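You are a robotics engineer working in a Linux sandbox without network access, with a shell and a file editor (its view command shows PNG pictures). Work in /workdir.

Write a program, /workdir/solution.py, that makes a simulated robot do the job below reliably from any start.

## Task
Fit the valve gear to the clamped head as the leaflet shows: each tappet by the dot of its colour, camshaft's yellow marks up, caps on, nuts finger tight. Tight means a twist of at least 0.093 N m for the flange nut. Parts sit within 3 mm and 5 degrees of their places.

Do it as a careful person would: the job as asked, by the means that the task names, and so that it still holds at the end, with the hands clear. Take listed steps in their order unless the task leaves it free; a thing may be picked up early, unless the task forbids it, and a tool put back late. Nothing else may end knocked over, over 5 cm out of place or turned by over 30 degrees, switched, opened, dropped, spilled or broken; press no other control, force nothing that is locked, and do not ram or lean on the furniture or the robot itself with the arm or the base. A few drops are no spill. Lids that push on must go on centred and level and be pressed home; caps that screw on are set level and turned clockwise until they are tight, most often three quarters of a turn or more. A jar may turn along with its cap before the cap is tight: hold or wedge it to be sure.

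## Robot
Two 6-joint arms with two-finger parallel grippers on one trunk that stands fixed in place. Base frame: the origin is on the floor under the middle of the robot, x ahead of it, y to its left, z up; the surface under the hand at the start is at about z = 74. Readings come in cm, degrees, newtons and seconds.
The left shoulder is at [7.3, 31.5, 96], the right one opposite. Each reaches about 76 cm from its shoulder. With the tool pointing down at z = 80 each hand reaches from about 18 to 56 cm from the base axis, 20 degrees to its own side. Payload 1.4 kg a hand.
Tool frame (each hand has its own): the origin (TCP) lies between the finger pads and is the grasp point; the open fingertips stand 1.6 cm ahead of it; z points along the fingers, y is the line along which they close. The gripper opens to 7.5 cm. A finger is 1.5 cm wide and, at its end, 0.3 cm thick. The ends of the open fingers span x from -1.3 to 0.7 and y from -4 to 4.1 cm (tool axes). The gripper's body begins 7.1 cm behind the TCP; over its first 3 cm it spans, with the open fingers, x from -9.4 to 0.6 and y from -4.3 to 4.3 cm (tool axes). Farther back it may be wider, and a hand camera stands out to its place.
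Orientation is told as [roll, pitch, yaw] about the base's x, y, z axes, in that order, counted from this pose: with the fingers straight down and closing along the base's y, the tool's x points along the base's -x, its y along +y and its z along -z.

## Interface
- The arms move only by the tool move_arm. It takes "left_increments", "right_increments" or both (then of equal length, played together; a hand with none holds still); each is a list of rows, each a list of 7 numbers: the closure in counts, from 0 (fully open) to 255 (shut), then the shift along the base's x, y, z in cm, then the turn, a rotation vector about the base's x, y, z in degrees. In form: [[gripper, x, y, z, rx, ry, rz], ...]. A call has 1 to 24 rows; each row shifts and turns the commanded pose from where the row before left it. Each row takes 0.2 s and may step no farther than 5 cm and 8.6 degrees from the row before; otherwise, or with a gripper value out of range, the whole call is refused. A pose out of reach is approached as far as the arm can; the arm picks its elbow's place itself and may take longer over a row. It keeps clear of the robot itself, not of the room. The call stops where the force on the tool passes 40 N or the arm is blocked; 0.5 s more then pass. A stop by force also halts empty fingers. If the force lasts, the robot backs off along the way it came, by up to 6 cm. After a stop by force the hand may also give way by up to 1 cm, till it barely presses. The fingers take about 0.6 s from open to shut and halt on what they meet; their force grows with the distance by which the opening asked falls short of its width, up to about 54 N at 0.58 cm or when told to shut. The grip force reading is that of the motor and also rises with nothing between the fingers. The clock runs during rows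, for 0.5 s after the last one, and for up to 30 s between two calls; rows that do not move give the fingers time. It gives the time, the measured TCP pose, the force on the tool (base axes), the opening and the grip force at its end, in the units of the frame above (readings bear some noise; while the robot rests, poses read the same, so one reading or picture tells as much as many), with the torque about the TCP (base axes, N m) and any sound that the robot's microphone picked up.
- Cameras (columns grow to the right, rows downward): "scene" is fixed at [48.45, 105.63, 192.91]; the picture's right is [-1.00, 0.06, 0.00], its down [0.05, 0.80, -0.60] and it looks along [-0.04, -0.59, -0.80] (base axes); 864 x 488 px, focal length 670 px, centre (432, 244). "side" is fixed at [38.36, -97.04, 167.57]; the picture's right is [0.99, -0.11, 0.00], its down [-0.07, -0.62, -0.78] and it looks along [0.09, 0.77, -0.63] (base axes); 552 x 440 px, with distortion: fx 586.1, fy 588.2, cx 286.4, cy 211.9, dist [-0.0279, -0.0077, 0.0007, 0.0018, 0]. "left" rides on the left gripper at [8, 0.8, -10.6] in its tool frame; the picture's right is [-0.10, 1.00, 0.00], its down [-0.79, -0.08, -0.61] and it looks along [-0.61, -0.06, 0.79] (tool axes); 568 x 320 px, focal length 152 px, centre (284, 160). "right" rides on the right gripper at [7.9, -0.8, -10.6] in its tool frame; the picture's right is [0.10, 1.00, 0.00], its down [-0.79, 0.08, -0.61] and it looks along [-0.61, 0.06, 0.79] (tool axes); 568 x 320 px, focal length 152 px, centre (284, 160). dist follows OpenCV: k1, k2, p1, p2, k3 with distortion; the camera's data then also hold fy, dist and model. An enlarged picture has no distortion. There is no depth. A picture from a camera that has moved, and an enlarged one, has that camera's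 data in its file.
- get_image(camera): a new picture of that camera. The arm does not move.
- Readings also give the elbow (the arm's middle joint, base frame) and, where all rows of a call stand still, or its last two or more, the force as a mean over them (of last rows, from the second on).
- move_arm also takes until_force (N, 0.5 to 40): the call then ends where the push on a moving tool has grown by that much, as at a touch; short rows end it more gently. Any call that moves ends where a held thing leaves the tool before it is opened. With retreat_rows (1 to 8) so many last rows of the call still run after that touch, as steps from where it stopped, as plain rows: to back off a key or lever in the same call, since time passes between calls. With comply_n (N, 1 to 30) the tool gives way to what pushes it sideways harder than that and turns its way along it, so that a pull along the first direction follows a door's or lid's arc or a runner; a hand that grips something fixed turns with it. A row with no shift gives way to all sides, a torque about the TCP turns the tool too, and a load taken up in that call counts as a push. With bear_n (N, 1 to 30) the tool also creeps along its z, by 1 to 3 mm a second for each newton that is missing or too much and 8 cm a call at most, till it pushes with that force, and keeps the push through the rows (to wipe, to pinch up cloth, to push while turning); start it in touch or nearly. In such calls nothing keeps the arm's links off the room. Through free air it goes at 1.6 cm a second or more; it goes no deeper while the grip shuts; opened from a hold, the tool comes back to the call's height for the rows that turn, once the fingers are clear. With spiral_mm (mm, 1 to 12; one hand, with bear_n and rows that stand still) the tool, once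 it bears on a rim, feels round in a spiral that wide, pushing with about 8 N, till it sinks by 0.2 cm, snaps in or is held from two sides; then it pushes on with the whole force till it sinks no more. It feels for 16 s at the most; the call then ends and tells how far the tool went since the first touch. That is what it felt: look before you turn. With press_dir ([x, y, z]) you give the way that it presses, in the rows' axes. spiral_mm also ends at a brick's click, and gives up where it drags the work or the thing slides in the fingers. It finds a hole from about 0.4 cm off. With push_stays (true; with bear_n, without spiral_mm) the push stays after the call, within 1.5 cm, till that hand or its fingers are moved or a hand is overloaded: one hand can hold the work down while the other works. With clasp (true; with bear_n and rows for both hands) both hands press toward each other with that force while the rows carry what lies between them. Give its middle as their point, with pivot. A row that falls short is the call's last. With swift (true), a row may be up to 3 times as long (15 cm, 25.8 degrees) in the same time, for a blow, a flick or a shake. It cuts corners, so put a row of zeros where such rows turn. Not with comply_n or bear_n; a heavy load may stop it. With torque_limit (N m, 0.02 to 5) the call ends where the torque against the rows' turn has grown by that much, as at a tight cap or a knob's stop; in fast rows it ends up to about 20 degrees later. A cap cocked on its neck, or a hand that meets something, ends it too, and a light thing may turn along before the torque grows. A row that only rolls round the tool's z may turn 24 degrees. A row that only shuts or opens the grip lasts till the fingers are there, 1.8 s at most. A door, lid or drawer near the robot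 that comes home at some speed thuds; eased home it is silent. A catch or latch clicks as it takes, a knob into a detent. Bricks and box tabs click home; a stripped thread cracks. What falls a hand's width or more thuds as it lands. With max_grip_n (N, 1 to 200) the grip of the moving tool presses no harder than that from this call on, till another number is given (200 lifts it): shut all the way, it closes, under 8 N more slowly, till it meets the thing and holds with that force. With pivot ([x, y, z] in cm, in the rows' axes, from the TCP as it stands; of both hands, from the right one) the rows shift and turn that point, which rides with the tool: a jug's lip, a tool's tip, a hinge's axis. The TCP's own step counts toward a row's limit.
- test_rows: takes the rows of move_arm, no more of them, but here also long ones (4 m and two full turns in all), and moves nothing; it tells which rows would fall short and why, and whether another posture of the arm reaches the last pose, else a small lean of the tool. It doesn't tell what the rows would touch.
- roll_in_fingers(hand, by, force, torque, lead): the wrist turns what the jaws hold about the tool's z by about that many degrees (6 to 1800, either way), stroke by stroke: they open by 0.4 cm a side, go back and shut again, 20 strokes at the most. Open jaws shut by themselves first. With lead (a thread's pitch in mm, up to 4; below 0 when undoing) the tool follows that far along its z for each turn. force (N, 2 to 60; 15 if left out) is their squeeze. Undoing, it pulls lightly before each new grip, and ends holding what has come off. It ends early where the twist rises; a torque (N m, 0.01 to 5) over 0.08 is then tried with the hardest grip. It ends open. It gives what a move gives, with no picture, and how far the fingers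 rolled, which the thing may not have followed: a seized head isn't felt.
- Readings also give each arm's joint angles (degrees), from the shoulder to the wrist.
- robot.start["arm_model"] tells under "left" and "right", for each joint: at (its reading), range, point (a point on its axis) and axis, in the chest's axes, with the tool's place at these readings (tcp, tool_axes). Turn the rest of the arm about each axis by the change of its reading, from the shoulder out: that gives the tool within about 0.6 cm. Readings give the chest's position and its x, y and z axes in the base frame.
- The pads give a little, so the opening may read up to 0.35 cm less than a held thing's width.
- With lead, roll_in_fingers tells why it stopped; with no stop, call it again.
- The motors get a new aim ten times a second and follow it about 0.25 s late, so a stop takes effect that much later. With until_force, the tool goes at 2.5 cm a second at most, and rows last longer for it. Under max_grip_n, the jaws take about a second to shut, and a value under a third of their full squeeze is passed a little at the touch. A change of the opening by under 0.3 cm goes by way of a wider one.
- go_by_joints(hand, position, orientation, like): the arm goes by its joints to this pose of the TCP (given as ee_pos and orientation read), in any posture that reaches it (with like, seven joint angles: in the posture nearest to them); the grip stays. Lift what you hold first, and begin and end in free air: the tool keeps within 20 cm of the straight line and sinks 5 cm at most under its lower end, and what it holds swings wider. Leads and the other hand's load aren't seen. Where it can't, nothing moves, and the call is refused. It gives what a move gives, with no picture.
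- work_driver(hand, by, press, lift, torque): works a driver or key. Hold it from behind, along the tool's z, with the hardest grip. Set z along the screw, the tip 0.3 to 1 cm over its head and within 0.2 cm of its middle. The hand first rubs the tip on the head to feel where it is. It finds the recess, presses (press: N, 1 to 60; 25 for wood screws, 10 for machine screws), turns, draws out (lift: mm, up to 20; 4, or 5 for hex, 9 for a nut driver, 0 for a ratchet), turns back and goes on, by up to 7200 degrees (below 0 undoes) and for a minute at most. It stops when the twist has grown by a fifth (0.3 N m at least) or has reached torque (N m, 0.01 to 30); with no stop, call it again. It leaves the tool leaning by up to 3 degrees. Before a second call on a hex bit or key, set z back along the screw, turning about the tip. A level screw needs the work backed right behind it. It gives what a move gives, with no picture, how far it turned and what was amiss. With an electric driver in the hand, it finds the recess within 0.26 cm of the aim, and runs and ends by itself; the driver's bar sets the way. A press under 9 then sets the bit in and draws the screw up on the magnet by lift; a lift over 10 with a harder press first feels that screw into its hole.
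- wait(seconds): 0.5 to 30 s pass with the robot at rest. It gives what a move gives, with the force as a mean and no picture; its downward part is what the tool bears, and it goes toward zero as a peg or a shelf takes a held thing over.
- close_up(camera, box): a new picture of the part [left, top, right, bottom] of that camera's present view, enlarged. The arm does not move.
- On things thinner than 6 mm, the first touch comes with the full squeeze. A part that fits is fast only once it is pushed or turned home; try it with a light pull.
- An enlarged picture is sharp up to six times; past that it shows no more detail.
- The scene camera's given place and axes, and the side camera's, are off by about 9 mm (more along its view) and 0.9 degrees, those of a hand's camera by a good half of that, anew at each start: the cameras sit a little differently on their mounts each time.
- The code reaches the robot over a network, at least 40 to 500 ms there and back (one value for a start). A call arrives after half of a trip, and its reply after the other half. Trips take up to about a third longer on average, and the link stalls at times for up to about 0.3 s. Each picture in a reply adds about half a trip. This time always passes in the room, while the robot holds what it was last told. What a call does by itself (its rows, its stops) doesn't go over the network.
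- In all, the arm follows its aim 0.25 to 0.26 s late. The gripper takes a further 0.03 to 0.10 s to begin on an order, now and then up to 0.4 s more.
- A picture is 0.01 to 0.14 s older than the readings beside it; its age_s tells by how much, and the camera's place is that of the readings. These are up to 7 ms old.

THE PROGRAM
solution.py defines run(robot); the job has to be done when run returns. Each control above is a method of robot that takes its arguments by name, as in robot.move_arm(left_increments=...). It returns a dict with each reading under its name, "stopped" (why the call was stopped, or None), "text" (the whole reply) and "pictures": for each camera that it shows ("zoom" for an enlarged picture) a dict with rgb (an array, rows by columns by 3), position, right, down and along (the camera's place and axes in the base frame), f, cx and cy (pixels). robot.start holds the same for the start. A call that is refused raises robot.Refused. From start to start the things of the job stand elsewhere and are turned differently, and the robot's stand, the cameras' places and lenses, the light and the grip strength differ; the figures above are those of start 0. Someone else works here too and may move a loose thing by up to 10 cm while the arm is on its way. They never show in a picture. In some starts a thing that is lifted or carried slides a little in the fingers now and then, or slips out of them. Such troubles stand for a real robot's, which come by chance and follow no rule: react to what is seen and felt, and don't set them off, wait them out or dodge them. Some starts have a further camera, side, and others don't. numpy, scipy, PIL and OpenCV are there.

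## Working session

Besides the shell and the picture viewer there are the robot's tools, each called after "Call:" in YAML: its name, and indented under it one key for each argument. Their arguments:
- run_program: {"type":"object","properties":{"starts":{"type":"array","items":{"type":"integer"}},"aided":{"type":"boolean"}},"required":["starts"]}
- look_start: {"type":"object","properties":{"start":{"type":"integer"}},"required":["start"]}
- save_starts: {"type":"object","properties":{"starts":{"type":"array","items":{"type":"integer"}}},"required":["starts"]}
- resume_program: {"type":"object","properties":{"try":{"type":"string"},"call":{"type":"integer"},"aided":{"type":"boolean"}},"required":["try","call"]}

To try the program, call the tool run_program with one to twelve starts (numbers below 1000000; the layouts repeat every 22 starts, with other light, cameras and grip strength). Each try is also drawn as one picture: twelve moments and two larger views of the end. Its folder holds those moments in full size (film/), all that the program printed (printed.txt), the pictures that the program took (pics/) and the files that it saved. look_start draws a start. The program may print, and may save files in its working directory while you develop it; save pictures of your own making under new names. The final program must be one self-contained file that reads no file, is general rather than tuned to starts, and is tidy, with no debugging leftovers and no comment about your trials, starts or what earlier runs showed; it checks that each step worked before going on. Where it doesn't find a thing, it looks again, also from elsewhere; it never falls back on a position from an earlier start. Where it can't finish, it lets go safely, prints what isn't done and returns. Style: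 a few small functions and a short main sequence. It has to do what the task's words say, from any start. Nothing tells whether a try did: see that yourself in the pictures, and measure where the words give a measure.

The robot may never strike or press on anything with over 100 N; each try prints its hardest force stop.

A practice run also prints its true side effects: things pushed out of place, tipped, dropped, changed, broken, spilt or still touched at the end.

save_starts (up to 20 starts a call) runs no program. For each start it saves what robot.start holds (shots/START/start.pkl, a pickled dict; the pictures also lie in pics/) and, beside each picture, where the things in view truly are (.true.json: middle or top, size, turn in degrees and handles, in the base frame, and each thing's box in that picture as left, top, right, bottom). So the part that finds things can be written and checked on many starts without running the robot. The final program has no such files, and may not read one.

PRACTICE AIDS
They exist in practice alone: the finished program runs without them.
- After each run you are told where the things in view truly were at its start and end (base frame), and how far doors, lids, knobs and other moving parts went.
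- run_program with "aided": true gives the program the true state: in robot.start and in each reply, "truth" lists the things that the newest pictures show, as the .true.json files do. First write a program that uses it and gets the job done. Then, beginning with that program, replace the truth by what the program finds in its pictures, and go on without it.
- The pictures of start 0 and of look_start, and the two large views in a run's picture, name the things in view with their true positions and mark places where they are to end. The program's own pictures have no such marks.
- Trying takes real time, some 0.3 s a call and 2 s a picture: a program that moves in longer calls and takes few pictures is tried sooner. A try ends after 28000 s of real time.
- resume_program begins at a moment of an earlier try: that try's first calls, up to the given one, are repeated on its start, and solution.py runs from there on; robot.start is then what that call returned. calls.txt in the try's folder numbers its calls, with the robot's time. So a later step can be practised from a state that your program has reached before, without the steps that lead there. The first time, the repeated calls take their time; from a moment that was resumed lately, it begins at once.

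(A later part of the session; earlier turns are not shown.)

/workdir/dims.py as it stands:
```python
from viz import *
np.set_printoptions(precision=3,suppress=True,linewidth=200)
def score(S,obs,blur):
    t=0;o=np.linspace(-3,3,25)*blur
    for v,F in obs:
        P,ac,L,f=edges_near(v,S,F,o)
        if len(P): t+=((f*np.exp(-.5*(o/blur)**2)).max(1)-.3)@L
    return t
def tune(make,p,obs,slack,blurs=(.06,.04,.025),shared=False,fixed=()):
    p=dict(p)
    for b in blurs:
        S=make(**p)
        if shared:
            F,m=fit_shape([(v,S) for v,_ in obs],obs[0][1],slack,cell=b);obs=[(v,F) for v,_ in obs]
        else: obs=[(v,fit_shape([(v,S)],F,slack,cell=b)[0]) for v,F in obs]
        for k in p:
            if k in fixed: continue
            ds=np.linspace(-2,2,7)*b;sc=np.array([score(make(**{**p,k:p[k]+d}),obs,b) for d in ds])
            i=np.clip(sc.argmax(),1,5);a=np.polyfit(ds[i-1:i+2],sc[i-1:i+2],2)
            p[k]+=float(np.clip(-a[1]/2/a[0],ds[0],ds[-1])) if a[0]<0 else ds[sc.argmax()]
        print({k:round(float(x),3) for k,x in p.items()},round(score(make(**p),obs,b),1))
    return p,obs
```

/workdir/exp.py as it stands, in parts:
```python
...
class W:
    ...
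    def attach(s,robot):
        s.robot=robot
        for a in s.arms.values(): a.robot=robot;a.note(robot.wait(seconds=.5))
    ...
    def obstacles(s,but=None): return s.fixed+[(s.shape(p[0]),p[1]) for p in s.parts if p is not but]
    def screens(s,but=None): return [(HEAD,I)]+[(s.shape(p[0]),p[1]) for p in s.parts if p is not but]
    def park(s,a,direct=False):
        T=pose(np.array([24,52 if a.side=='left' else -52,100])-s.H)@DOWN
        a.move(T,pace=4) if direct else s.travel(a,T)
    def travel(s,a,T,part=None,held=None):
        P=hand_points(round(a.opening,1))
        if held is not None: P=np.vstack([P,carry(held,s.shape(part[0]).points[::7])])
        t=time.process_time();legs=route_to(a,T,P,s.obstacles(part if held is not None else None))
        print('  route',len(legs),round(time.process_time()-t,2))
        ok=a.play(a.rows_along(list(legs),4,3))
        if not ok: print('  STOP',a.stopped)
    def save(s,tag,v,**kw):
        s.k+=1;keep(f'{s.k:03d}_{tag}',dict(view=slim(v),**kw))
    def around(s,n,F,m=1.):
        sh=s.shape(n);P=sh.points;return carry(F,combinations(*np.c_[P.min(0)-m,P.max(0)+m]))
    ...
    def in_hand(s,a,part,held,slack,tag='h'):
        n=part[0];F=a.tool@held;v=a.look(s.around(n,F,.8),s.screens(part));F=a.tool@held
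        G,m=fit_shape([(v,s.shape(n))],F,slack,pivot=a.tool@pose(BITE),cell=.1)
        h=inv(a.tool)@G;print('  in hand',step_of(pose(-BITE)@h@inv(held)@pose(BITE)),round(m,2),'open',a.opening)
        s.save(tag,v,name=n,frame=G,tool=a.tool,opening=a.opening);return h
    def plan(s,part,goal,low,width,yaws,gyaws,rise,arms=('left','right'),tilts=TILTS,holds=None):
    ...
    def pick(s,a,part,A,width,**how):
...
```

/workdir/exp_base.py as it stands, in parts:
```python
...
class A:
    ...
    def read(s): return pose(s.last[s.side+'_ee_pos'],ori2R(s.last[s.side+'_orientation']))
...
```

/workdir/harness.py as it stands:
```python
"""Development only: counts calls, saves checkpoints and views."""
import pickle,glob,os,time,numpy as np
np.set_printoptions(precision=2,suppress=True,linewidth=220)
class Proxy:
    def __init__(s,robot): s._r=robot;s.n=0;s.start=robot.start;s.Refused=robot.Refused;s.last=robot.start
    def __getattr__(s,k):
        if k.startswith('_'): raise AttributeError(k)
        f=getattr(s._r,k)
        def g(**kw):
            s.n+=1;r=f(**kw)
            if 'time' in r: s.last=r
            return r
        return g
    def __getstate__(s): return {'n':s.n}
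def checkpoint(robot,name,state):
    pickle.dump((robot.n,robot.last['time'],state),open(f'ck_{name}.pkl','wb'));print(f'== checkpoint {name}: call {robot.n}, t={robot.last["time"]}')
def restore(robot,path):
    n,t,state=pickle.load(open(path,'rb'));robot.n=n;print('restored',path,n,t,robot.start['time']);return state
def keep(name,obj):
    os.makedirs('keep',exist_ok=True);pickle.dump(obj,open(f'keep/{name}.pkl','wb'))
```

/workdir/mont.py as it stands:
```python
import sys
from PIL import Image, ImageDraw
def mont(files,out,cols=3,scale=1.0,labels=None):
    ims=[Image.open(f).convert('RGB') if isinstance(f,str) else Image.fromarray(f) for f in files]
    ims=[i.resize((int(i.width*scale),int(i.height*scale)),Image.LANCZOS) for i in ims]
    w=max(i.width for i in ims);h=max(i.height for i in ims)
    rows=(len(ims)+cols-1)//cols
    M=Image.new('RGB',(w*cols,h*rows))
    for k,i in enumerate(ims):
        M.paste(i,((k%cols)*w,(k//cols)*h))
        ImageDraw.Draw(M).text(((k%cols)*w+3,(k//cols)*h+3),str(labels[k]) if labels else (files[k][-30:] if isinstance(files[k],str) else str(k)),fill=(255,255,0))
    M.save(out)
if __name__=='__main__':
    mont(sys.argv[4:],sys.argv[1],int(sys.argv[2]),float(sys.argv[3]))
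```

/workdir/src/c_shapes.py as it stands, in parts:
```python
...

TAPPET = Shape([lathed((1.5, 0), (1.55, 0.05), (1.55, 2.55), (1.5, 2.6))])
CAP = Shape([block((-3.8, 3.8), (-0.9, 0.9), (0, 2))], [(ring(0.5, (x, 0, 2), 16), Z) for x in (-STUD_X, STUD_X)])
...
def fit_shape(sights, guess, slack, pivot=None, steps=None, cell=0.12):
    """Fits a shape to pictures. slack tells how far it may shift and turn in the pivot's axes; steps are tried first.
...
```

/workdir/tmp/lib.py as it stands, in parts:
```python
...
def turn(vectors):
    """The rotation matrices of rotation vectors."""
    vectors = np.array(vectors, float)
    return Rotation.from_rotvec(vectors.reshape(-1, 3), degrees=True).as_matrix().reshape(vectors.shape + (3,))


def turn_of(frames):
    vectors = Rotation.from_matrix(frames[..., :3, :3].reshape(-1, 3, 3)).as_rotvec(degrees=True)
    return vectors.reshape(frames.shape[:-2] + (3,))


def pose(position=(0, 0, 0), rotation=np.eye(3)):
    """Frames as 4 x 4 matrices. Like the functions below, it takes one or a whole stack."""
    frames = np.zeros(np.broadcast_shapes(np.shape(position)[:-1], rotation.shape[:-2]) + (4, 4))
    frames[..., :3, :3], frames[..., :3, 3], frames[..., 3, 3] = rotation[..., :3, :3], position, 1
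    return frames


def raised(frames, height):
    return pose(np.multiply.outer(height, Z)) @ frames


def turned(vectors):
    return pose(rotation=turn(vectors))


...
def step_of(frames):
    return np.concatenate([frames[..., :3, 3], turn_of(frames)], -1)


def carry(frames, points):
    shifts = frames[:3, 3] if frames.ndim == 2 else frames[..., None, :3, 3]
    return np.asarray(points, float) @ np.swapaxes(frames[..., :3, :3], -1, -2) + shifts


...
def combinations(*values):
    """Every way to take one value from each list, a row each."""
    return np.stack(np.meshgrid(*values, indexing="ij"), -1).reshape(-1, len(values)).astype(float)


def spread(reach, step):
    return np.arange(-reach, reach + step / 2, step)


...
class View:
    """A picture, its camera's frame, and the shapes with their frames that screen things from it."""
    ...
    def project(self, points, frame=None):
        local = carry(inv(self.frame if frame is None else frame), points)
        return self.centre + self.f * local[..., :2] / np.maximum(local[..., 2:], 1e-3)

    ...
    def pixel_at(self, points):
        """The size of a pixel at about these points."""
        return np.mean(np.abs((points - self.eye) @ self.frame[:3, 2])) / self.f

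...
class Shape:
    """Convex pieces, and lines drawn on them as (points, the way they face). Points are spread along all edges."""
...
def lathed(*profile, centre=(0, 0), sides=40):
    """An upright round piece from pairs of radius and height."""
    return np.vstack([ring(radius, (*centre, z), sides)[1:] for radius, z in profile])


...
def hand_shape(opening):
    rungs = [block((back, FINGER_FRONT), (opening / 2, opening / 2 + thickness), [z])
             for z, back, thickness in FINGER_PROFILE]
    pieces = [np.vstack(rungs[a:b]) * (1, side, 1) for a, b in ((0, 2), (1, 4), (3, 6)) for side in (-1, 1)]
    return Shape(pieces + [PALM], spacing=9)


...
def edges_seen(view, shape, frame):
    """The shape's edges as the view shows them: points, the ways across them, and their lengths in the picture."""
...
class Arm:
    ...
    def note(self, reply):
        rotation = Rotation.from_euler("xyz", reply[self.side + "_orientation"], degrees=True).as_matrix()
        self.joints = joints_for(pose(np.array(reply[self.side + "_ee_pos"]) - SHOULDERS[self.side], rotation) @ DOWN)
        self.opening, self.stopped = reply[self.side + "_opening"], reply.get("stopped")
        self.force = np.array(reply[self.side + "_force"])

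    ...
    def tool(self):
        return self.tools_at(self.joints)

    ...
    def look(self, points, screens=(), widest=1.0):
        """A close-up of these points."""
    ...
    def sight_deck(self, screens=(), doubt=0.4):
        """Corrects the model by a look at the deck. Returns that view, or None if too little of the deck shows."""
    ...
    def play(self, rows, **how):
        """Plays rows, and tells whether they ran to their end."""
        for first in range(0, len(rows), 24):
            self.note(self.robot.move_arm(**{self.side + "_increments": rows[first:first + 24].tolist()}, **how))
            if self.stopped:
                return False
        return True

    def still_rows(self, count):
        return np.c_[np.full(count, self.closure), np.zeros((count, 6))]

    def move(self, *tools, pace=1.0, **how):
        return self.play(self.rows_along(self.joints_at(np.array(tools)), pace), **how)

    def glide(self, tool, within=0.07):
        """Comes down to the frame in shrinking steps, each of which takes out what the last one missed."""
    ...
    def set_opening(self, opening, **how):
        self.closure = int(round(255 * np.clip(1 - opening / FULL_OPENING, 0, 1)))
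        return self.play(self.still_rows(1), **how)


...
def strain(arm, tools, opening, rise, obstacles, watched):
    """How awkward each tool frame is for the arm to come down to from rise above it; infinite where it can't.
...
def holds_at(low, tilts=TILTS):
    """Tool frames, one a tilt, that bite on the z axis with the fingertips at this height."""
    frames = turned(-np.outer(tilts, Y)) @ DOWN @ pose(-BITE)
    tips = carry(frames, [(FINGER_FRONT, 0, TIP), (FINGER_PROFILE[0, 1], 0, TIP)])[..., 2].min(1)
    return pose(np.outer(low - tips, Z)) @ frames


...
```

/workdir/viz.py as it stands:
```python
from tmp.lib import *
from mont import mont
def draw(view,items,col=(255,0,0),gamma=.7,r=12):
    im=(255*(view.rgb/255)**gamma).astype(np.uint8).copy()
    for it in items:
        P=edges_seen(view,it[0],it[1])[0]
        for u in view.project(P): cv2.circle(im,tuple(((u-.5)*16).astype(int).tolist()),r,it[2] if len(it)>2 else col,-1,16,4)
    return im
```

```bash
cd /workdir && head -80 runs/017_start1/printed.txt | cut -c1-120; ls runs/017_start1/keep
```

```text
restored /workdir/runs/016_start1/ck_setup.pkl 42 59.5 59.5
 plan black tappet 2.28310171634635 left 247.5 315.0 10
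  route 7 0.06
  deck False [ 0. -0.  0. -0.  0. -0.]
  measure black tappet [-0.25 -0.37 -0.05 -0.    0.   -0.  ] 0.84
  measure black tappet [ 0.   -0.01 -0.01 -0.    0.   -0.  ] 0.85
  at grasp 3 [-0.01 -0.08  0.01 -0.14  0.05 -0.3 ]
  closed 2.95 [-0.1  0.8  0.9] [-0.06 -0.05  0.05 -0.24 -0.25 -0.28]
  in hand [-0.01 -0.01 -0.03 -0.12 -0.58  0.07] 0.86 open 2.95
  route 12 0.11
  deck True [ 0.31 -0.02  0.13  0.08  0.26 -0.07]
  in hand [ 0.03 -0.   -0.04 -0.05  0.08 -0.04] 0.84 open 2.95
  settled 1 [-0.    0.    9.1   0.22  0.23]
  deck True [0.04 0.03 0.02 0.05 0.06 0.09]
  settled 12 [-0.03 -0.03  8.4  -0.08 -0.08]
  down -0.15 [ 0.07  0.01  8.   -0.18 -0.11] [-2.6  3.6 -0.1] None
  down -0.6 [ 0.   -0.15  7.78 -0.51 -0.06] [-1.2  1.4 -0.3] None
  down -1.1 [ 0.17 -0.1   7.07 -0.21  0.08] [-1.4  0.4 -0.3] None
  seated [  0.03 -11.87   6.42  -0.28   0.85  -0.  ] 0.7749096641608892
 plan black tappet 2.0371027915256676 left 195.0 202.5 1
  route 18 0.21
  deck False [ 0.  0.  0.  0. -0.  0.]
  measure black tappet [-0.07  0.18  0.1   0.   -0.    0.  ] 0.72
  measure black tappet [-0.05 -0.    0.01  0.   -0.    0.  ] 0.75
  at grasp 3 [-0.03  0.05 -0.05  0.   -0.08 -0.07]
  closed 2.95 [0.1 0.  0.6] [-0.08  0.06 -0.04  0.03 -0.08 -0.17]
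  in hand [-0.16 -0.02  0.13  0.24 -3.57  0.03] 0.79 open 2.95
  route 33 0.95
  deck True [-0.05  0.04  0.04  0.29 -0.31 -0.05]
  in hand [-0.03  0.    0.05  0.17 -0.4   0.05] 0.77 open 2.95
  settled 2 [ 0.11 -0.07  9.18 -0.33 -0.01]
  deck True [0.01 0.09 0.03 0.07 0.03 0.11]
  settled 11 [ 0.06  0.11  8.98  0.03 -0.08]
  down -0.15 [-0.05 -0.19  7.99 -0.11  0.06] [ 0.6 -0.5  0.6] None
  down -0.6 [ 0.13  0.04  7.63 -0.21 -0.26] [ 1.7 -1.1  1.7] None
  down -1.1 [ 0.03 -0.04  7.56  0.07 -0.18] [-0.8  0.4  2.3] None
  seated [ 0.02 -6.7   6.07 -0.06  1.21  0.  ] 0.47099801832148774
 plan black tappet 1.4728861788183518 left 157.5 225.0 4
  route 25 0.29
  deck False [-0.  0.  0.  0.  0. -0.]
  measure black tappet [-0.21  0.11 -0.03  0.    0.   -0.  ] 0.78
  measure black tappet [0.01 0.02 0.01 0.   0.   0.  ] 0.81
  at grasp 3 [-0.08 -0.04 -0.02 -0.1  -0.15  0.4 ]
  closed 2.95 [-0.9 -1.   1. ] [-0.07 -0.03 -0.02 -0.19 -0.34  0.39]
  in hand [ 0.03 -0.01  0.   -0.01 -0.17 -0.01] 0.88 open 2.95
  route 22 0.31
  deck True [ 0.12  0.07 -0.02 -0.09  0.17 -0.16]
  in hand [ 0.01 -0.   -0.01  0.    0.29 -0.01] 0.79 open 2.95
  settled 2 [-0.01 -0.07  9.13 -0.09  0.02]
  deck True [-0.02  0.06  0.03  0.14  0.06  0.03]
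  settled 14 [ 0.06  0.03  8.35 -0.03 -0.01]
  down -0.15 [-0.04 -0.09  7.89 -0.13 -0.04] [ 0.7 -0.2  0.6] None
  down -0.6 [ 0.02  0.08  7.73 -0.14 -0.02] [ 0.4 -1.3  1.5] None
  down -1.1 [-0.15 -0.07  6.92  0.12  0.33] [-0.4  1.5  1.8] None
  seated [-0.02  6.72  6.42 -0.24 -0.94  0.  ] 0.8023558314019739
 plan black tappet 1.5663632295460874 left 30.0 232.5 3
  route 25 0.09
  deck False [-0.  0.  0. -0. -0.  0.]
  measure black tappet [ 0.28 -0.09  0.06  0.   -0.   -0.  ] 0.76
  measure black tappet [ 0.03  0.01  0.   -0.   -0.   -0.  ] 0.79
  at grasp 3 [ 0.01  0.04 -0.07 -0.07 -0.04 -0.07]
  closed 2.95 [ 2.1 -0.7  1.2] [-0.    0.05 -0.07  0.03 -0.04  0.03]
  in hand [-0.02 -0.01  0.04  0.03 -0.11  0.  ] 0.85 open 2.95
  route 24 0.2
  deck True [ 0.12  0.06  0.02  0.06  0.06 -0.1 ]
  in hand [ 0.   -0.   -0.01  0.04  0.17 -0.  ] 0.78 open 2.95
  settled 6 [-0.01  0.03  9.18  0.17  0.04]
  deck True [ 0.04  0.08  0.03  0.02  0.13 -0.04]
  settled 9 [-0.04 -0.03  8.36 -0.01  0.07]
  down -0.15 [-0.07  0.02  7.99  0.07 -0.04] [-0.6 -0.4 -0.1] None
  down -0.6 [ 0.01  0.07  7.65 -0.01  0.07] [-1.5  0.   0.9] None
  down -1.1 [-0.12 -0.03  6.73 -0.38  0.48] [ 0.4 -0.1  0.1] None
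  seated [-0.01 11.92  6.34 -0.21 -0.2  -0.  ] 0.7683118789758258
 plan silver tappet 2.7793514766275385 left 292.5 307.5 11
  route 8 0.16
  deck False [ 0.  0. -0. -0.  0.  0.]
  measure silver tappet [ 0.12 -0.1   0.04 -0.   -0.    0.  ] 0.7
  measure silver tappet [ 0.01 -0.05  0.02 -0.   -0.    0.  ] 0.73
  at grasp 3 [-0.04 -0.   -0.06  0.18 -0.04 -0.16]
  closed 2.97 [0.3 1.1 1.8] [-0.05  0.01 -0.03  0.09 -0.05 -0.16]
001_hover.pkl
002_near.pkl
003_grasp.pkl
004_over.pkl
005_seated.pkl
006_hover.pkl
007_near.pkl
008_grasp.pkl
009_over.pkl
010_seated.pkl
011_hover.pkl
012_near.pkl
013_grasp.pkl
014_over.pkl
015_seated.pkl
016_hover.pkl
017_near.pkl
018_grasp.pkl
019_over.pkl
020_seated.pkl
021_hover.pkl
022_near.pkl
023_grasp.pkl
024_over.pkl
025_seated.pkl
026_hover.pkl
027_near.pkl
028_grasp.pkl
029_over.pkl
030_seated.pkl
031_hover.pkl
032_near.pkl
033_grasp.pkl
034_over.pkl
035_seated.pkl
036_hover.pkl
037_near.pkl
038_grasp.pkl
039_over.pkl
040_seated.pkl
```

View /workdir/runs/017_start1/film.png

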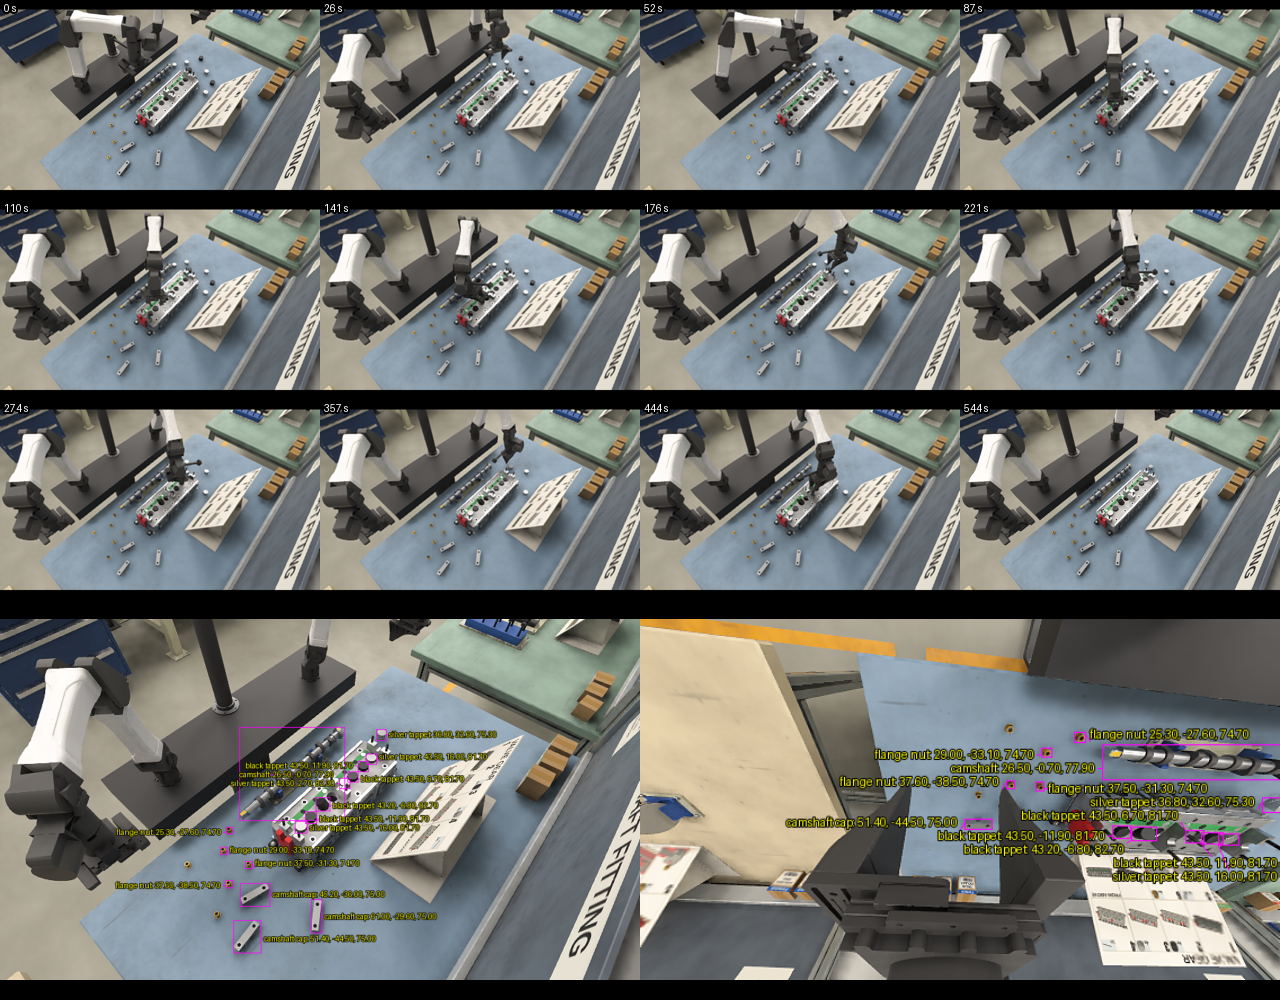

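```bash
cd /workdir && sed -n 80,100p runs/017_start1/printed.txt | cut -c1-140; cat > show.py <<'E'
import sys,pickle,glob
from viz import *
def load(f):
    d=pickle.load(open(f,'rb'));v=d['view'];fr=v.frame
    u=View(dict(rgb=v.rgb,f=v.f,cx=v.centre[0],cy=v.centre[1],right=X,down=Y,along=Z,position=0*Z));u.frame=fr
    if 'tool' in d: u.screens=[(hand_shape(round(d['opening'],1)),d['tool']),(HEAD,np.eye(4))]
    d['view']=u;return d
def shape(n): return CAMSHAFT if n=='camshaft' else CAP if 'cap' in n else NUT if 'nut' in n else TAPPET
if __name__=='__main__':
    run=sys.argv[1];ims=[];L=[]
    for k in sys.argv[2:]:
        f=glob.glob(f'runs/{run}*/keep/{int(k):03d}*')[0];d=load(f)
        ims.append(draw(d['view'],[(shape(d['name']),d['frame'])] if 'frame' in d else []));L.append(f.split('/')[-1])
    mont(ims,'tmp/m.png',3 if len(ims)>4 else 2,.8 if len(ims)>4 else 1,L)
E
python3 show.py 017 8 9 10 26 27 30 33 34 35
```

```text
  closed 2.97 [0.3 1.1 1.8] [-0.05  0.01 -0.03  0.09 -0.05 -0.16]
  in hand [-0.04 -0.   -0.02 -0.11 -0.56  0.09] 0.75 open 2.97
  route 17 0.33
  deck True [ 0.07  0.17 -0.03  0.04  0.02 -0.02]
  in hand [-0.01 -0.01  0.01  0.11 -0.11 -0.15] 0.67 open 2.97
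  settled 5 [0.04 0.16 9.12 0.31 0.26]
  deck True [ 0.03 -0.21  0.07  0.04  0.15  0.12]
  settled 14 [-0.11  0.16  8.36  0.57  0.15]
  down -0.15 [ 0.16 -0.17  8.51 -0.53 -0.12] [-0.4  0.4 -0.7] None
  down -0.6 [-0.16 -0.31  7.63 -0.71 -0.21] [ 5.1 -5.6 -1.1] stopped in row 6 (left hand): the force on the tool changed by as much as was a
  down -1.1 [ 0.14 -0.1   7.43 -0.37 -0.21] [ 0.5 -1.   0.2] None
  seated [  0.02 -15.98   6.4   -0.31   0.47  -0.  ] 0.7560453347602999
 plan silver tappet 1.8227450744306661 left 157.5 270.0 8
  route 15 0.16
  deck False [ 0. -0.  0. -0. -0.  0.]
  measure silver tappet [ 0.43  0.49 -0.01 -0.    0.   -0.  ] 0.01
  measure silver tappet [ 0.   -0.01 -0.    0.    0.   -0.  ] 0.01
  at grasp 3 [-0.01  0.03 -0.04 -0.02 -0.01 -0.23]
  closed 0.0 [-0.3 -0.1  0. ] [ 0.02  0.03 -0.05 -0.02  0.09 -0.22]
  in hand [-0.03 -0.   -0.02 -0.    0.08  0.  ] 0.02 open 0.0
  route 19 0.25
```

View /workdir/tmp/m.png

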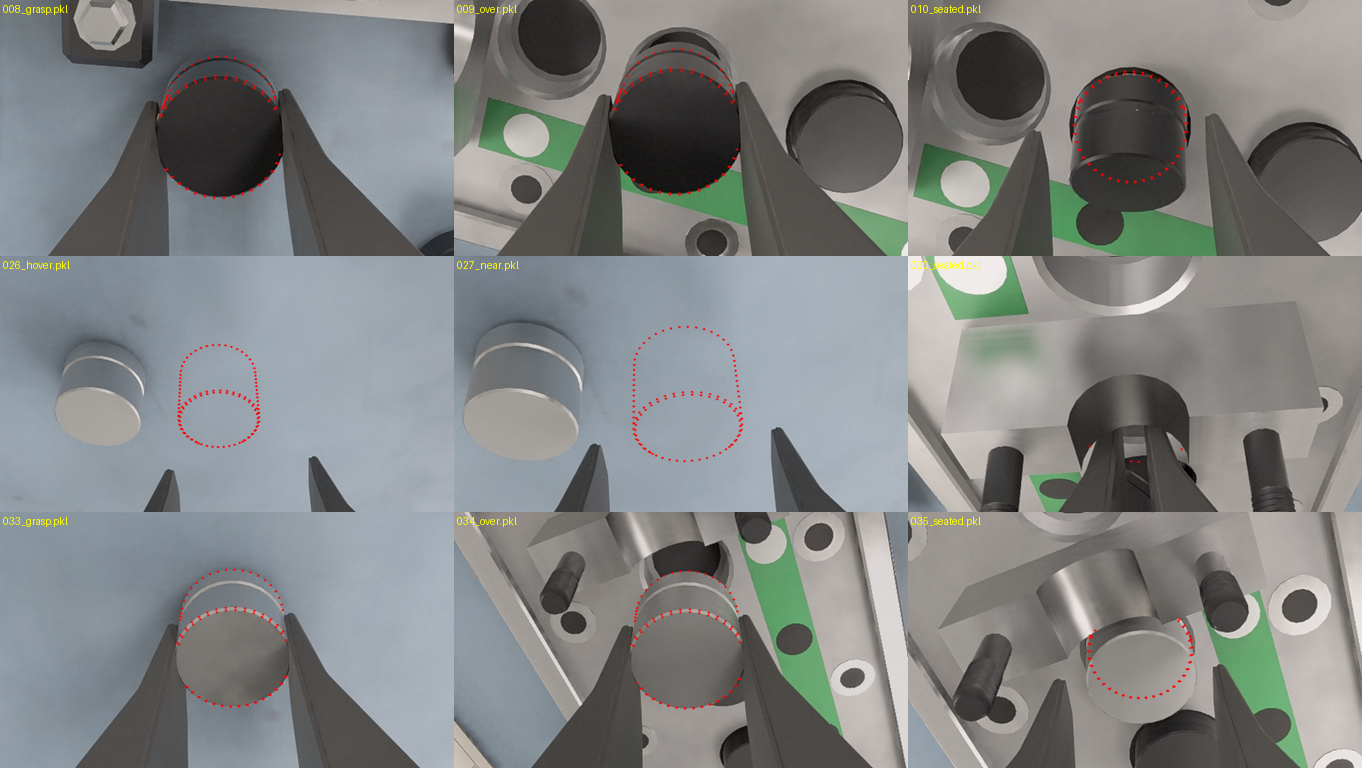

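```bash
cd /workdir && cat > t8.py <<'E'
from show import *
from dims import tune
obs=[]
for f in sorted(glob.glob('runs/017*/keep/*near*')+glob.glob('runs/017*/keep/*hover*')):
    if f.split('/')[-1][:3] in('026','027'): continue
    d=load(f);obs.append((d['view'],d['frame']))
def make(r,h,c,g0,g1):
    return Shape([lathed((r-c,0),(r,c),(r,g0)),lathed((r-.08,g0),(r-.08,g1)),lathed((r,g1),(r,h-c),(r-c,h))])
p,o=tune(make,dict(r=1.55,h=2.6,c=.08,g0=.72,g1=.9),obs,[.1,.1,.1,0,0,0])
S=make(**p)
def crop(v,F,S):
    im=(255*(v.rgb/255)**.7).astype(np.uint8);u=v.project(carry(F,[0,0,1.3])).astype(int);n=int(2.3/v.pixel_at(F[:3,3]))
    M=np.float32([[220/n,0,220-220/n*u[0]],[0,220/n,220-220/n*u[1]]]);im=cv2.warpAffine(im,M,(440,440),flags=cv2.INTER_CUBIC)
    for q in v.project(edges_seen(v,S,F)[0])[::2]: cv2.circle(im,tuple((((q-.5)*220/n+M[:,2])*16).astype(int).tolist()),12,(255,0,0),-1,16,4)
    return im
mont([crop(v,F,S) for v,F in o[1::2][:6]],'tmp/m.png',3)
E
python3 t8.py
```

```text
{'r': 1.555, 'h': 2.599, 'c': 0.056, 'g0': 0.84, 'g1': 0.898} 199.2
{'r': 1.557, 'h': 2.595, 'c': 0.044, 'g0': 0.846, 'g1': 0.875} 182.1
{'r': 1.556, 'h': 2.593, 'c': 0.041, 'g0': 0.856, 'g1': 0.852} 149.4
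```

View /workdir/tmp/m.png

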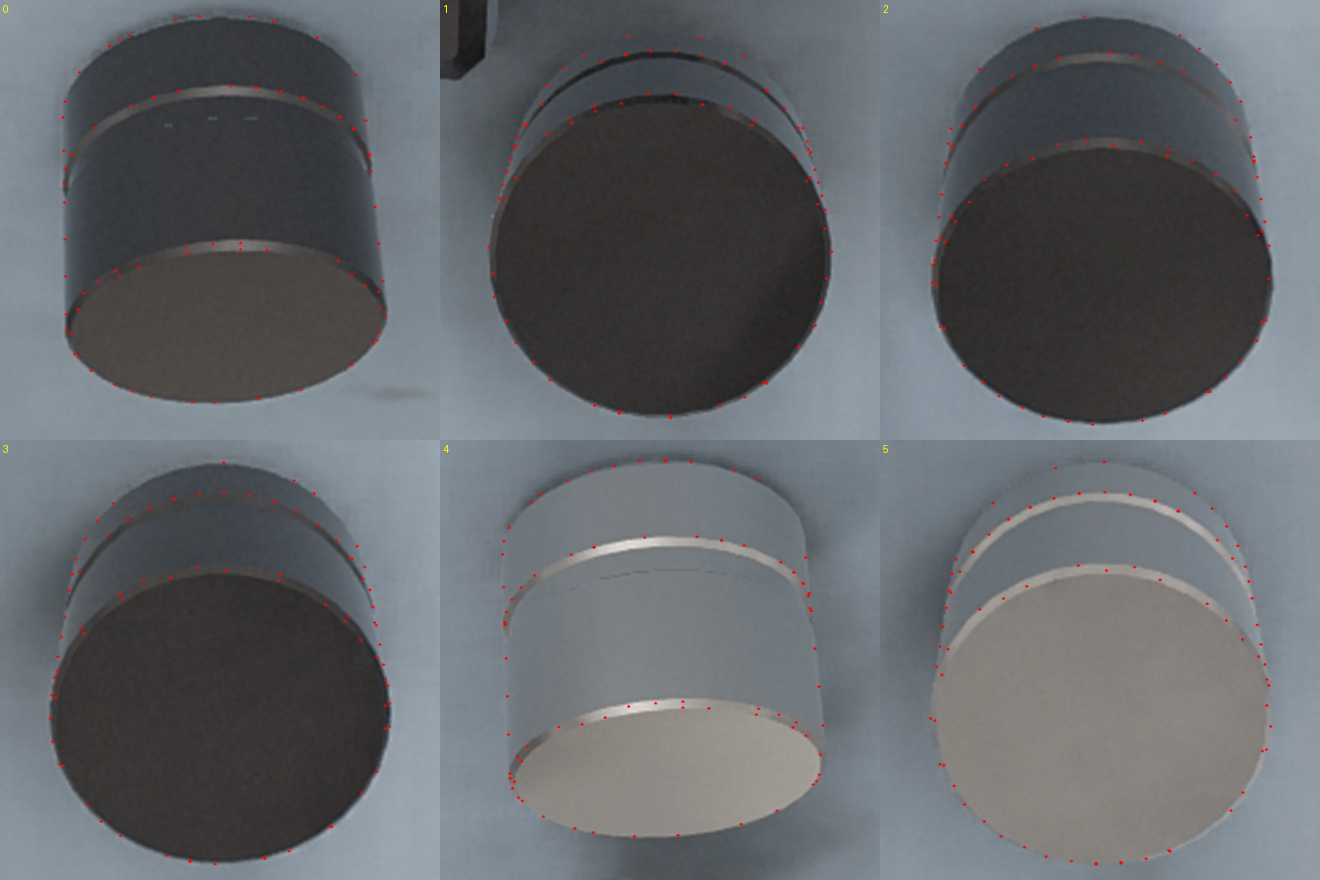

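```bash
cd /workdir && python3 - <<'E'
s=open('src/c_shapes.py').read()
s=s.replace("TAPPET = Shape([lathed((1.5, 0), (1.55, 0.05), (1.55, 2.55), (1.5, 2.6))])","""TAPPET = Shape([lathed((1.5, 0), (1.55, 0.05), (1.55, 0.84), (1.5, 0.9)),
                lathed((1.5, 0.9), (1.55, 1.15), (1.55, 2.55), (1.5, 2.6))])""")
open('src/c_shapes.py','w').write(s)
E
python3 -c "import dev;dev.load()"
cat > solution.py <<'E'
import sys; sys.path.insert(0,'/workdir')
from exp import *
def run(robot):
    robot=Proxy(robot);w=restore(robot,'/workdir/runs/017_start1/ck_tappets.pkl');w.attach(robot)
    Y48=np.arange(0,360,7.5);SEAT=DECK-1.7;a=w.arms['left']
    taps=[p for p in w.parts if 'tappet' in p[0]]
    def at(y): return next(p for p in taps if abs(p[1][1,3]-y)<.1)
    def seated(part):
        n,F=part;v=a.look(w.around(n,F,1.5),w.screens(part))
        G,m=fit_shape([(v,TAPPET)],F,[.1,.1,.5,4,4,0],steps=combinations([0],[0],spread(.8,.08)+.6,spread(12,3),spread(12,3),[0]),cell=.08);print('  seated',step_of(G),m);w.save('seated',v,name=n,frame=G,tool=a.tool,opening=a.opening)
        return G
    def bear(n,rows=8,**kw):
        b=a.tool;t=robot.last['time'];a.play(a.still_rows(rows),bear_n=n,press_dir=[0,0,-1],**kw);print('  bear',n,kw,(a.tool-b)[:3,3],a.force,round(robot.last['time']-t,1),a.stopped,robot.last['text'][:250].split('time:')[0])
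    lost=at(-2.6);lost[1]=pose([36.8,32.6,74]-w.Ht)
    for y in (-6.7,2.6):
        part=at(y);goal=pose([0,y,DECK+1.0]);a.set_opening(0)
        A=(goal@turned(np.outer(Y48,Z)))[:,None]@holds_at(0);c=strain(a,A,0,4,w.obstacles(part),goal[:3,3]);A=A.reshape(-1,4,4)[c.argmin()]
        a.set_opening(4.5);w.travel(a,raised(A,4));a.sight_deck(w.screens());G=seated(part)
        a.set_opening(0);top=carry(G,2.6*Z);a.glide(pose(top-goal[:3,3]+.4*Z)@A,.15);print('  over',a.tool[:3,3]-A[:3,3])
        bear(6);print(a.tool[:3,3]-A[:3,3]);bear(12);print(a.tool[:3,3]-A[:3,3])
        a.move(raised(A,4),pace=2);a.set_opening(4.5);seated(part)
    y=-2.6;part=lost;goal=pose([0,y,DECK-1.3])
    c,a,A,B,*_=w.plan(part,goal,1.45,3.1,Y48,Y48,3.5,('left',))
    held=w.pick(a,part,A,3.1)
    def upright(B,held,z):
        F=B@held;ax=F[:3,2];R=turn(np.degrees(np.cross(ax,Z)))@F[:3,:3];return pose([0,y,z],R)@inv(held)
    w.travel(a,upright(B,held,DECK+3.4),part,held)
    for i,z in enumerate((1,.25)):
        b=a.tool;print('  deck',a.sight_deck(w.screens(part)+[(TAPPET,a.tool@held)]) is not None,step_of(inv(b)@a.tool))
        if i==0: held=w.in_hand(a,part,held,[.1,.03,.1,1,2,1],'over')
        n=robot.n;a.glide(upright(B,held,DECK+z),(.3,.12)[i]);print('  settled',robot.n-n,step_of(a.tool@held)[:5]-[0,y,0,0,0])
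    for k in range(4):
        bear(5,3);print(step_of(a.tool@held)[:5]-[0,y,0,0,0])
    a.set_opening(3.7);a.move(pose(3*Z)@a.tool,pace=2)
    part[1]=pose([0,y,SEAT]);seated(part)
    w.park(a)
    checkpoint(robot,'tappets',w)
E
```

```text
(no output)
```

Call:
resume_program:
  try: "017_start1"
  call: 362

```text
start 1: the program ran to its end; ended at 664 s after 83 calls; force stops 0; side effects: none; picture: runs/018_start1/film.png
truly, at the start (base frame, cm): camshaft middle [26.5, -0.7, 77.9], turned -90.0 degrees; silver tappet middle [27.0, 26.5, 75.3], turned -16.0 degrees; black tappet middle [37.2, 45.1, 75.3], turned 73.0 degrees; black tappet middle [45.6, 25.0, 75.3], turned -95.0 degrees; silver tappet middle [32.0, 34.4, 75.3], turned -74.0 degrees; silver tappet middle [47.6, 36.1, 75.3], turned -65.0 degrees; black tappet middle [37.8, 29.8, 75.3], turned -94.0 degrees; black tappet middle [55.8, 30.7, 75.3], turned 73.0 degrees; silver tappet middle [56.8, 20.6, 75.3], turned -159.0 degrees; camshaft cap middle [45.2, -36.0, 75.0], turned -16.0 degrees; camshaft cap middle [61.0, -29.6, 75.0], turned -145.0 degrees; camshaft cap middle [51.4, -44.5, 75.0], turned 6.0 degrees; flange nut middle [25.3, -27.6, 74.7], turned 5.0 degrees; flange nut middle [37.5, -31.3, 74.7], turned 115.0 degrees; flange nut middle [29.0, -33.1, 74.7], turned 139.0 degrees; flange nut middle [37.6, -38.5, 74.7], turned -179.0 degrees
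truly, at the end (base frame, cm): camshaft middle [26.5, -0.7, 77.9], turned -90.0 degrees; silver tappet middle [43.5, -16.0, 81.7], turned 15.0 degrees; black tappet middle [43.5, -11.9, 81.7], turned 67.0 degrees; black tappet middle [43.5, -6.7, 81.7], turned 4.0 degrees; silver tappet middle [43.5, -2.6, 81.7], turned 119.0 degrees; silver tappet middle [43.5, 2.6, 81.7], turned -92.0 degrees; black tappet middle [43.5, 6.8, 81.7], turned 70.0 degrees; black tappet middle [43.5, 11.9, 81.7], turned -157.0 degrees; silver tappet middle [56.8, 20.6, 75.3], turned -159.0 degrees; camshaft cap middle [45.2, -36.0, 75.0], turned -16.0 degrees; camshaft cap middle [61.0, -29.6, 75.0], turned -145.0 degrees; camshaft cap middle [51.4, -44.5, 75.0], turned 6.0 degrees; flange nut middle [25.3, -27.6, 74.7], turned 5.0 degrees; flange nut middle [37.5, -31.3, 74.7], turned 115.0 degrees; flange nut middle [29.0, -33.1, 74.7], turned 139.0 degrees; flange nut middle [37.6, -38.5, 74.7], turned -179.0 degrees
restored /workdir/runs/017_start1/ck_tappets.pkl 362 543.4 537.6
  route 17 0.14
  seated [-0.01 -6.63  5.95 -6.54 -2.91 -0.02] 0.4046499663377224
  over [ 0.59  0.3  -0.22]
  bear 6 {} [-0.03  0.03  0.04] [4.1 3.3 9.5] 2.4 None 
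[ 0.56  0.33 -0.18]
  bear 12 {} [ 0.01 -0.03 -0.03] [ 5.2  3.2 12.2] 2.3 None 
[ 0.57  0.3  -0.21]
  seated [ 0.08 -6.52  6.53 -3.48  0.69 -0.  ] 0.70523650202474
  route 15 0.08
  seated [-0.03  2.57  6.38 -0.44  0.09 -0.  ] 0.6566460973085114
  over [-0.03 -0.07  0.21]
  bear 6 {} [-0.04 -0.04 -0.2 ] [ 2.8 -1.5  5.9] 2.4 None 
[-0.07 -0.11  0.  ]
  bear 12 {} [-0.01  0.01 -0.07] [-1.2  1.3 10.2] 2.3 None 
[-0.08 -0.1  -0.07]
  seated [-0.02  2.59  7.    3.96 -0.57  0.01] 0.32584176981437063
 plan silver tappet 2.474041871588374 left 67.5 270.0 8
  route 8 0.11
  deck False [-0.  0.  0. -0.  0. -0.]
  measure silver tappet [ 0.25  0.33 -0.01  0.   -0.   -0.  ] 0.7
  measure silver tappet [ 0.03  0.03  0.01  0.   -0.    0.  ] 0.77
  at grasp 10 [ 0.04  0.05 -0.03  0.12 -0.06  0.06]
  closed 2.95 [-1.2  0.   0.4] [ 0.09  0.1  -0.03  0.05  0.23  0.17]
  in hand [-0.01 -0.01 -0.03  0.15 -0.77 -0.07] 0.83 open 2.95
  route 19 0.38
  deck True [ 0.13  0.08  0.04 -0.04  0.19 -0.11]
  in hand [ 0.01 -0.   -0.02  0.03 -0.   -0.04] 0.75 open 2.95
  settled 2 [-0.14 -0.02  9.1  -0.03  0.46]
  deck False [ 0.02  0.07  0.04  0.03  0.14 -0.  ]
  settled 2 [-0.05  0.02  8.37 -0.09 -0.4 ]
  bear 5 {} [ 0.16 -0.08 -0.5 ] [-5.2  2.8 -0.6] 1.3 None 
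[ 0.13 -0.07  7.88  0.35 -0.91]
  bear 5 {} [-0.16 -0.11 -0.68] [-6.6  3.8  0.8] 1.3 None 
[-0.03 -0.18  7.2   0.32 -1.05]
  bear 5 {} [ 0.09  0.1  -0.02] [ 0.9 -0.6  4.1] 1.4 None 
[ 0.07 -0.08  7.19  0.29 -1.19]
  bear 5 {} [-0.01 -0.01  0.01] [ 5.3 -3.6  4.5] 1.3 None 
[ 0.06 -0.1   7.2   0.42 -1.22]
  seated [ 0.05 -2.6   6.33  0.39  0.42 -0.  ] 0.5529287472182829
  route 14 0.09
== checkpoint tappets: call 445, t=664.2
```

```bash
cd /workdir && cat > solution.py <<'E'
import sys; sys.path.insert(0,'/workdir')
from exp import *
def run(robot):
    robot=Proxy(robot);w=restore(robot,'/workdir/runs/016_start1/ck_setup.pkl');w.attach(robot)
    a=w.arms['left'];b=w.arms['right'];part=next(p for p in w.parts if p[0]=='camshaft')
    w.travel(b,pose([-10,-30,22],turn(Z*60)@turn(-Y*20))@DOWN);print(b.sight_deck(w.screens()) is not None)
    def watch(tag):
        v=b.look(w.around('camshaft',part[1],3),[(HEAD,I),(hand_shape(round(a.opening,1)),a.tool)])
        G,m=fit_shape([(v,CAMSHAFT)],part[1],[.5,.5,.5,3,5,3],steps=combinations([0],[0],spread(1,.25),spread(10,1),[0],[0]),cell=.2);print('  other',step_of(G),m);w.save(tag,v,name='camshaft',frame=G)
    for y,low in ((0.9,-.8),(2.6,-.8),(4.65,-.8)):
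        rel=pose(y*Y)@turned(-90*Z)@holds_at(low,np.array([0.]))[0]
        a.set_opening(6);w.travel(a,raised(part[1]@rel,6));print(a.sight_deck(w.screens()) is not None)
        v=a.look(w.around('camshaft',part[1]),w.screens(part));G,m=fit_shape([(v,CAMSHAFT)],part[1],[.5,.5,.3,1,5,2],steps=combinations(spread(.6,.2),spread(.6,.2),[0],[0],[0],[0]),cell=.2);part[1]=G;print(step_of(G),m);w.save('cam',v,name='camshaft',frame=G,tool=a.tool,opening=a.opening)
        A=part[1]@rel;a.glide(A,.15);a.set_opening(0);held=inv(a.tool)@part[1];print('closed',a.opening,a.force,robot.last['left_grasp_force'],robot.last['left_wrist_torque'],step_of(inv(A)@a.tool))
        a.move(raised(A,4),pace=.7);a.note(robot.wait(seconds=1));print('lifted',a.opening,a.force,robot.last['left_wrist_torque'],(a.tool-A)[:3,3],turn_of(a.tool@inv(A)),a.stopped)
        part[1]=a.tool@held;v=a.look(w.around('camshaft',part[1]),w.screens(part))
        G,m=fit_shape([(v,CAMSHAFT)],part[1],[.1,.2,.2,3,3,2],pivot=part[1]@pose(y*Y),steps=combinations([0],[0],[0],spread(10,1),[0],[0]),cell=.2);print(' own',step_of(G),step_of(inv(part[1])@G),m);w.save('cam',v,name='camshaft',frame=G,tool=a.tool,opening=a.opening)
        watch('side')
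        a.move(raised(A,1),pace=.7);a.move(A,pace=.4);print('down',a.force,(a.tool-A)[:3,3]);a.set_opening(6);a.move(raised(A,6),pace=2);part[1]=pose([-17,0,3.95])
E
```

```text
(no output)
```

Call:
resume_program:
  try: "016_start1"
  call: 42

```text
start 1: the program ran to its end; ended at 147 s after 63 calls; force stops 0; side effects: none; picture: runs/019_start1/film.png
truly, at the start (base frame, cm): camshaft middle [26.5, -0.7, 77.9], turned -90.0 degrees; silver tappet middle [27.0, 26.5, 75.3], turned -16.0 degrees; black tappet middle [37.2, 45.1, 75.3], turned 73.0 degrees; black tappet middle [45.6, 25.0, 75.3], turned -95.0 degrees; silver tappet middle [32.0, 34.4, 75.3], turned -74.0 degrees; silver tappet middle [47.6, 36.1, 75.3], turned -65.0 degrees; black tappet middle [37.8, 29.8, 75.3], turned -94.0 degrees; black tappet middle [55.8, 30.7, 75.3], turned 73.0 degrees; silver tappet middle [56.8, 20.6, 75.3], turned -159.0 degrees; camshaft cap middle [45.2, -36.0, 75.0], turned -16.0 degrees; camshaft cap middle [61.0, -29.6, 75.0], turned -145.0 degrees; camshaft cap middle [51.4, -44.5, 75.0], turned 6.0 degrees; flange nut middle [25.3, -27.6, 74.7], turned 5.0 degrees; flange nut middle [37.5, -31.3, 74.7], turned 115.0 degrees; flange nut middle [29.0, -33.1, 74.7], turned 139.0 degrees; flange nut middle [37.6, -38.5, 74.7], turned -179.0 degrees
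truly, at the end (base frame, cm): camshaft middle [26.5, -0.6, 77.9], turned -90.0 degrees; silver tappet middle [27.0, 26.5, 75.3], turned -16.0 degrees; black tappet middle [37.2, 45.1, 75.3], turned 73.0 degrees; black tappet middle [45.6, 25.0, 75.3], turned -95.0 degrees; silver tappet middle [32.0, 34.4, 75.3], turned -74.0 degrees; silver tappet middle [47.6, 36.1, 75.3], turned -65.0 degrees; black tappet middle [37.8, 29.8, 75.3], turned -94.0 degrees; black tappet middle [55.8, 30.7, 75.3], turned 73.0 degrees; silver tappet middle [56.8, 20.6, 75.3], turned -159.0 degrees; camshaft cap middle [45.2, -36.0, 75.0], turned -16.0 degrees; camshaft cap middle [61.0, -29.6, 75.0], turned -145.0 degrees; camshaft cap middle [51.4, -44.5, 75.0], turned 6.0 degrees; flange nut middle [25.3, -27.6, 74.7], turned 5.0 degrees; flange nut middle [37.5, -31.3, 74.7], turned 115.0 degrees; flange nut middle [29.0, -33.1, 74.7], turned 139.0 degrees; flange nut middle [37.6, -38.5, 74.7], turned -179.0 degrees
restored /workdir/runs/016_start1/ck_setup.pkl 42 59.5 59.5
  route 6 0.09
True
  route 15 0.08
True
[-16.99  -0.01   3.94  -0.06  -1.93  -0.09] 0.8303584912512793
closed 2.37 [ 0.3 -0.7  1.4] 50.7 [-0.01, -0.08, -0.02] [ 0.03 -0.    0.16  0.08  0.12  0.17]
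lifted 2.37 [  0.5   0.2 -12.3] [0.12, -0.04, -0.01] [-0.4   0.37  1.45] [0.81 1.87 0.19] None
 own [-17.32   0.34   5.57   1.01   3.48   0.29] [0.08 0.   0.03 0.39 3.62 0.  ] 0.8375183763478867
  other [-17.44   0.42   5.34   0.84   1.87   0.22] 0.8835725248566457
down [ 0.2 -0.6 -9.8] [-0.25  0.2   0.27]
  route 1 0.06
True
[-16.97   0.06   3.94   0.18  10.63  -0.05] 0.8263897179377664
closed 3.26 [-0.2  0.3  1.4] 50.8 [-0.17, -0.11, -0.1] [ 0.05 -0.13 -0.2   0.02 -0.02  0.03]
lifted 3.18 [  0.4  -0.3 -12.8] [0.22, 0.0, -0.04] [0.01 0.22 1.14] [ 0.88  0.3  -0.08] None
 own [-16.97   0.27   4.55   2.48  13.08  -0.16] [-0.04  0.02 -0.28  1.4   2.17 -0.03] 0.8308271037494971
  other [-16.93   0.29   4.36   2.62  23.96   0.13] 0.878327911834199
down [-0.8  0.4 -8.2] [0.01 0.   0.8 ]
  route 2 0.07
True
[-16.97   0.02   4.01   0.1   20.96  -0.05] 0.8367816661308198
closed 3.0 [-1.2  1.2  0.6] 51.3 [-0.02, -0.05, 0.05] [ 0.07 -0.17  0.14  0.71 -0.08 -0.84]
lifted 3.0 [ -0.5  -0.4 -11.8] [0.47, 0.02, 0.05] [0.73 0.08 1.32] [ 1.07 -1.6  -1.18] None
 own [-16.24   0.13   5.31   1.7   20.05  -1.59] [-0.06  0.07 -0.04  0.33  1.4   0.33] 0.8487464944060178
  other [-16.19   0.22   5.04   1.89  22.8   -1.78] 0.8597177309514313
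down [ -0.9   1.  -10.8] [-0.1   0.17  0.24]
```

```bash
cd /workdir && ls runs/019_start1/keep && python3 show.py 019 1 2 3 9
```

```text
001_cam.pkl
002_cam.pkl
003_side.pkl
004_cam.pkl
005_cam.pkl
006_side.pkl
007_cam.pkl
008_cam.pkl
009_side.pkl
```

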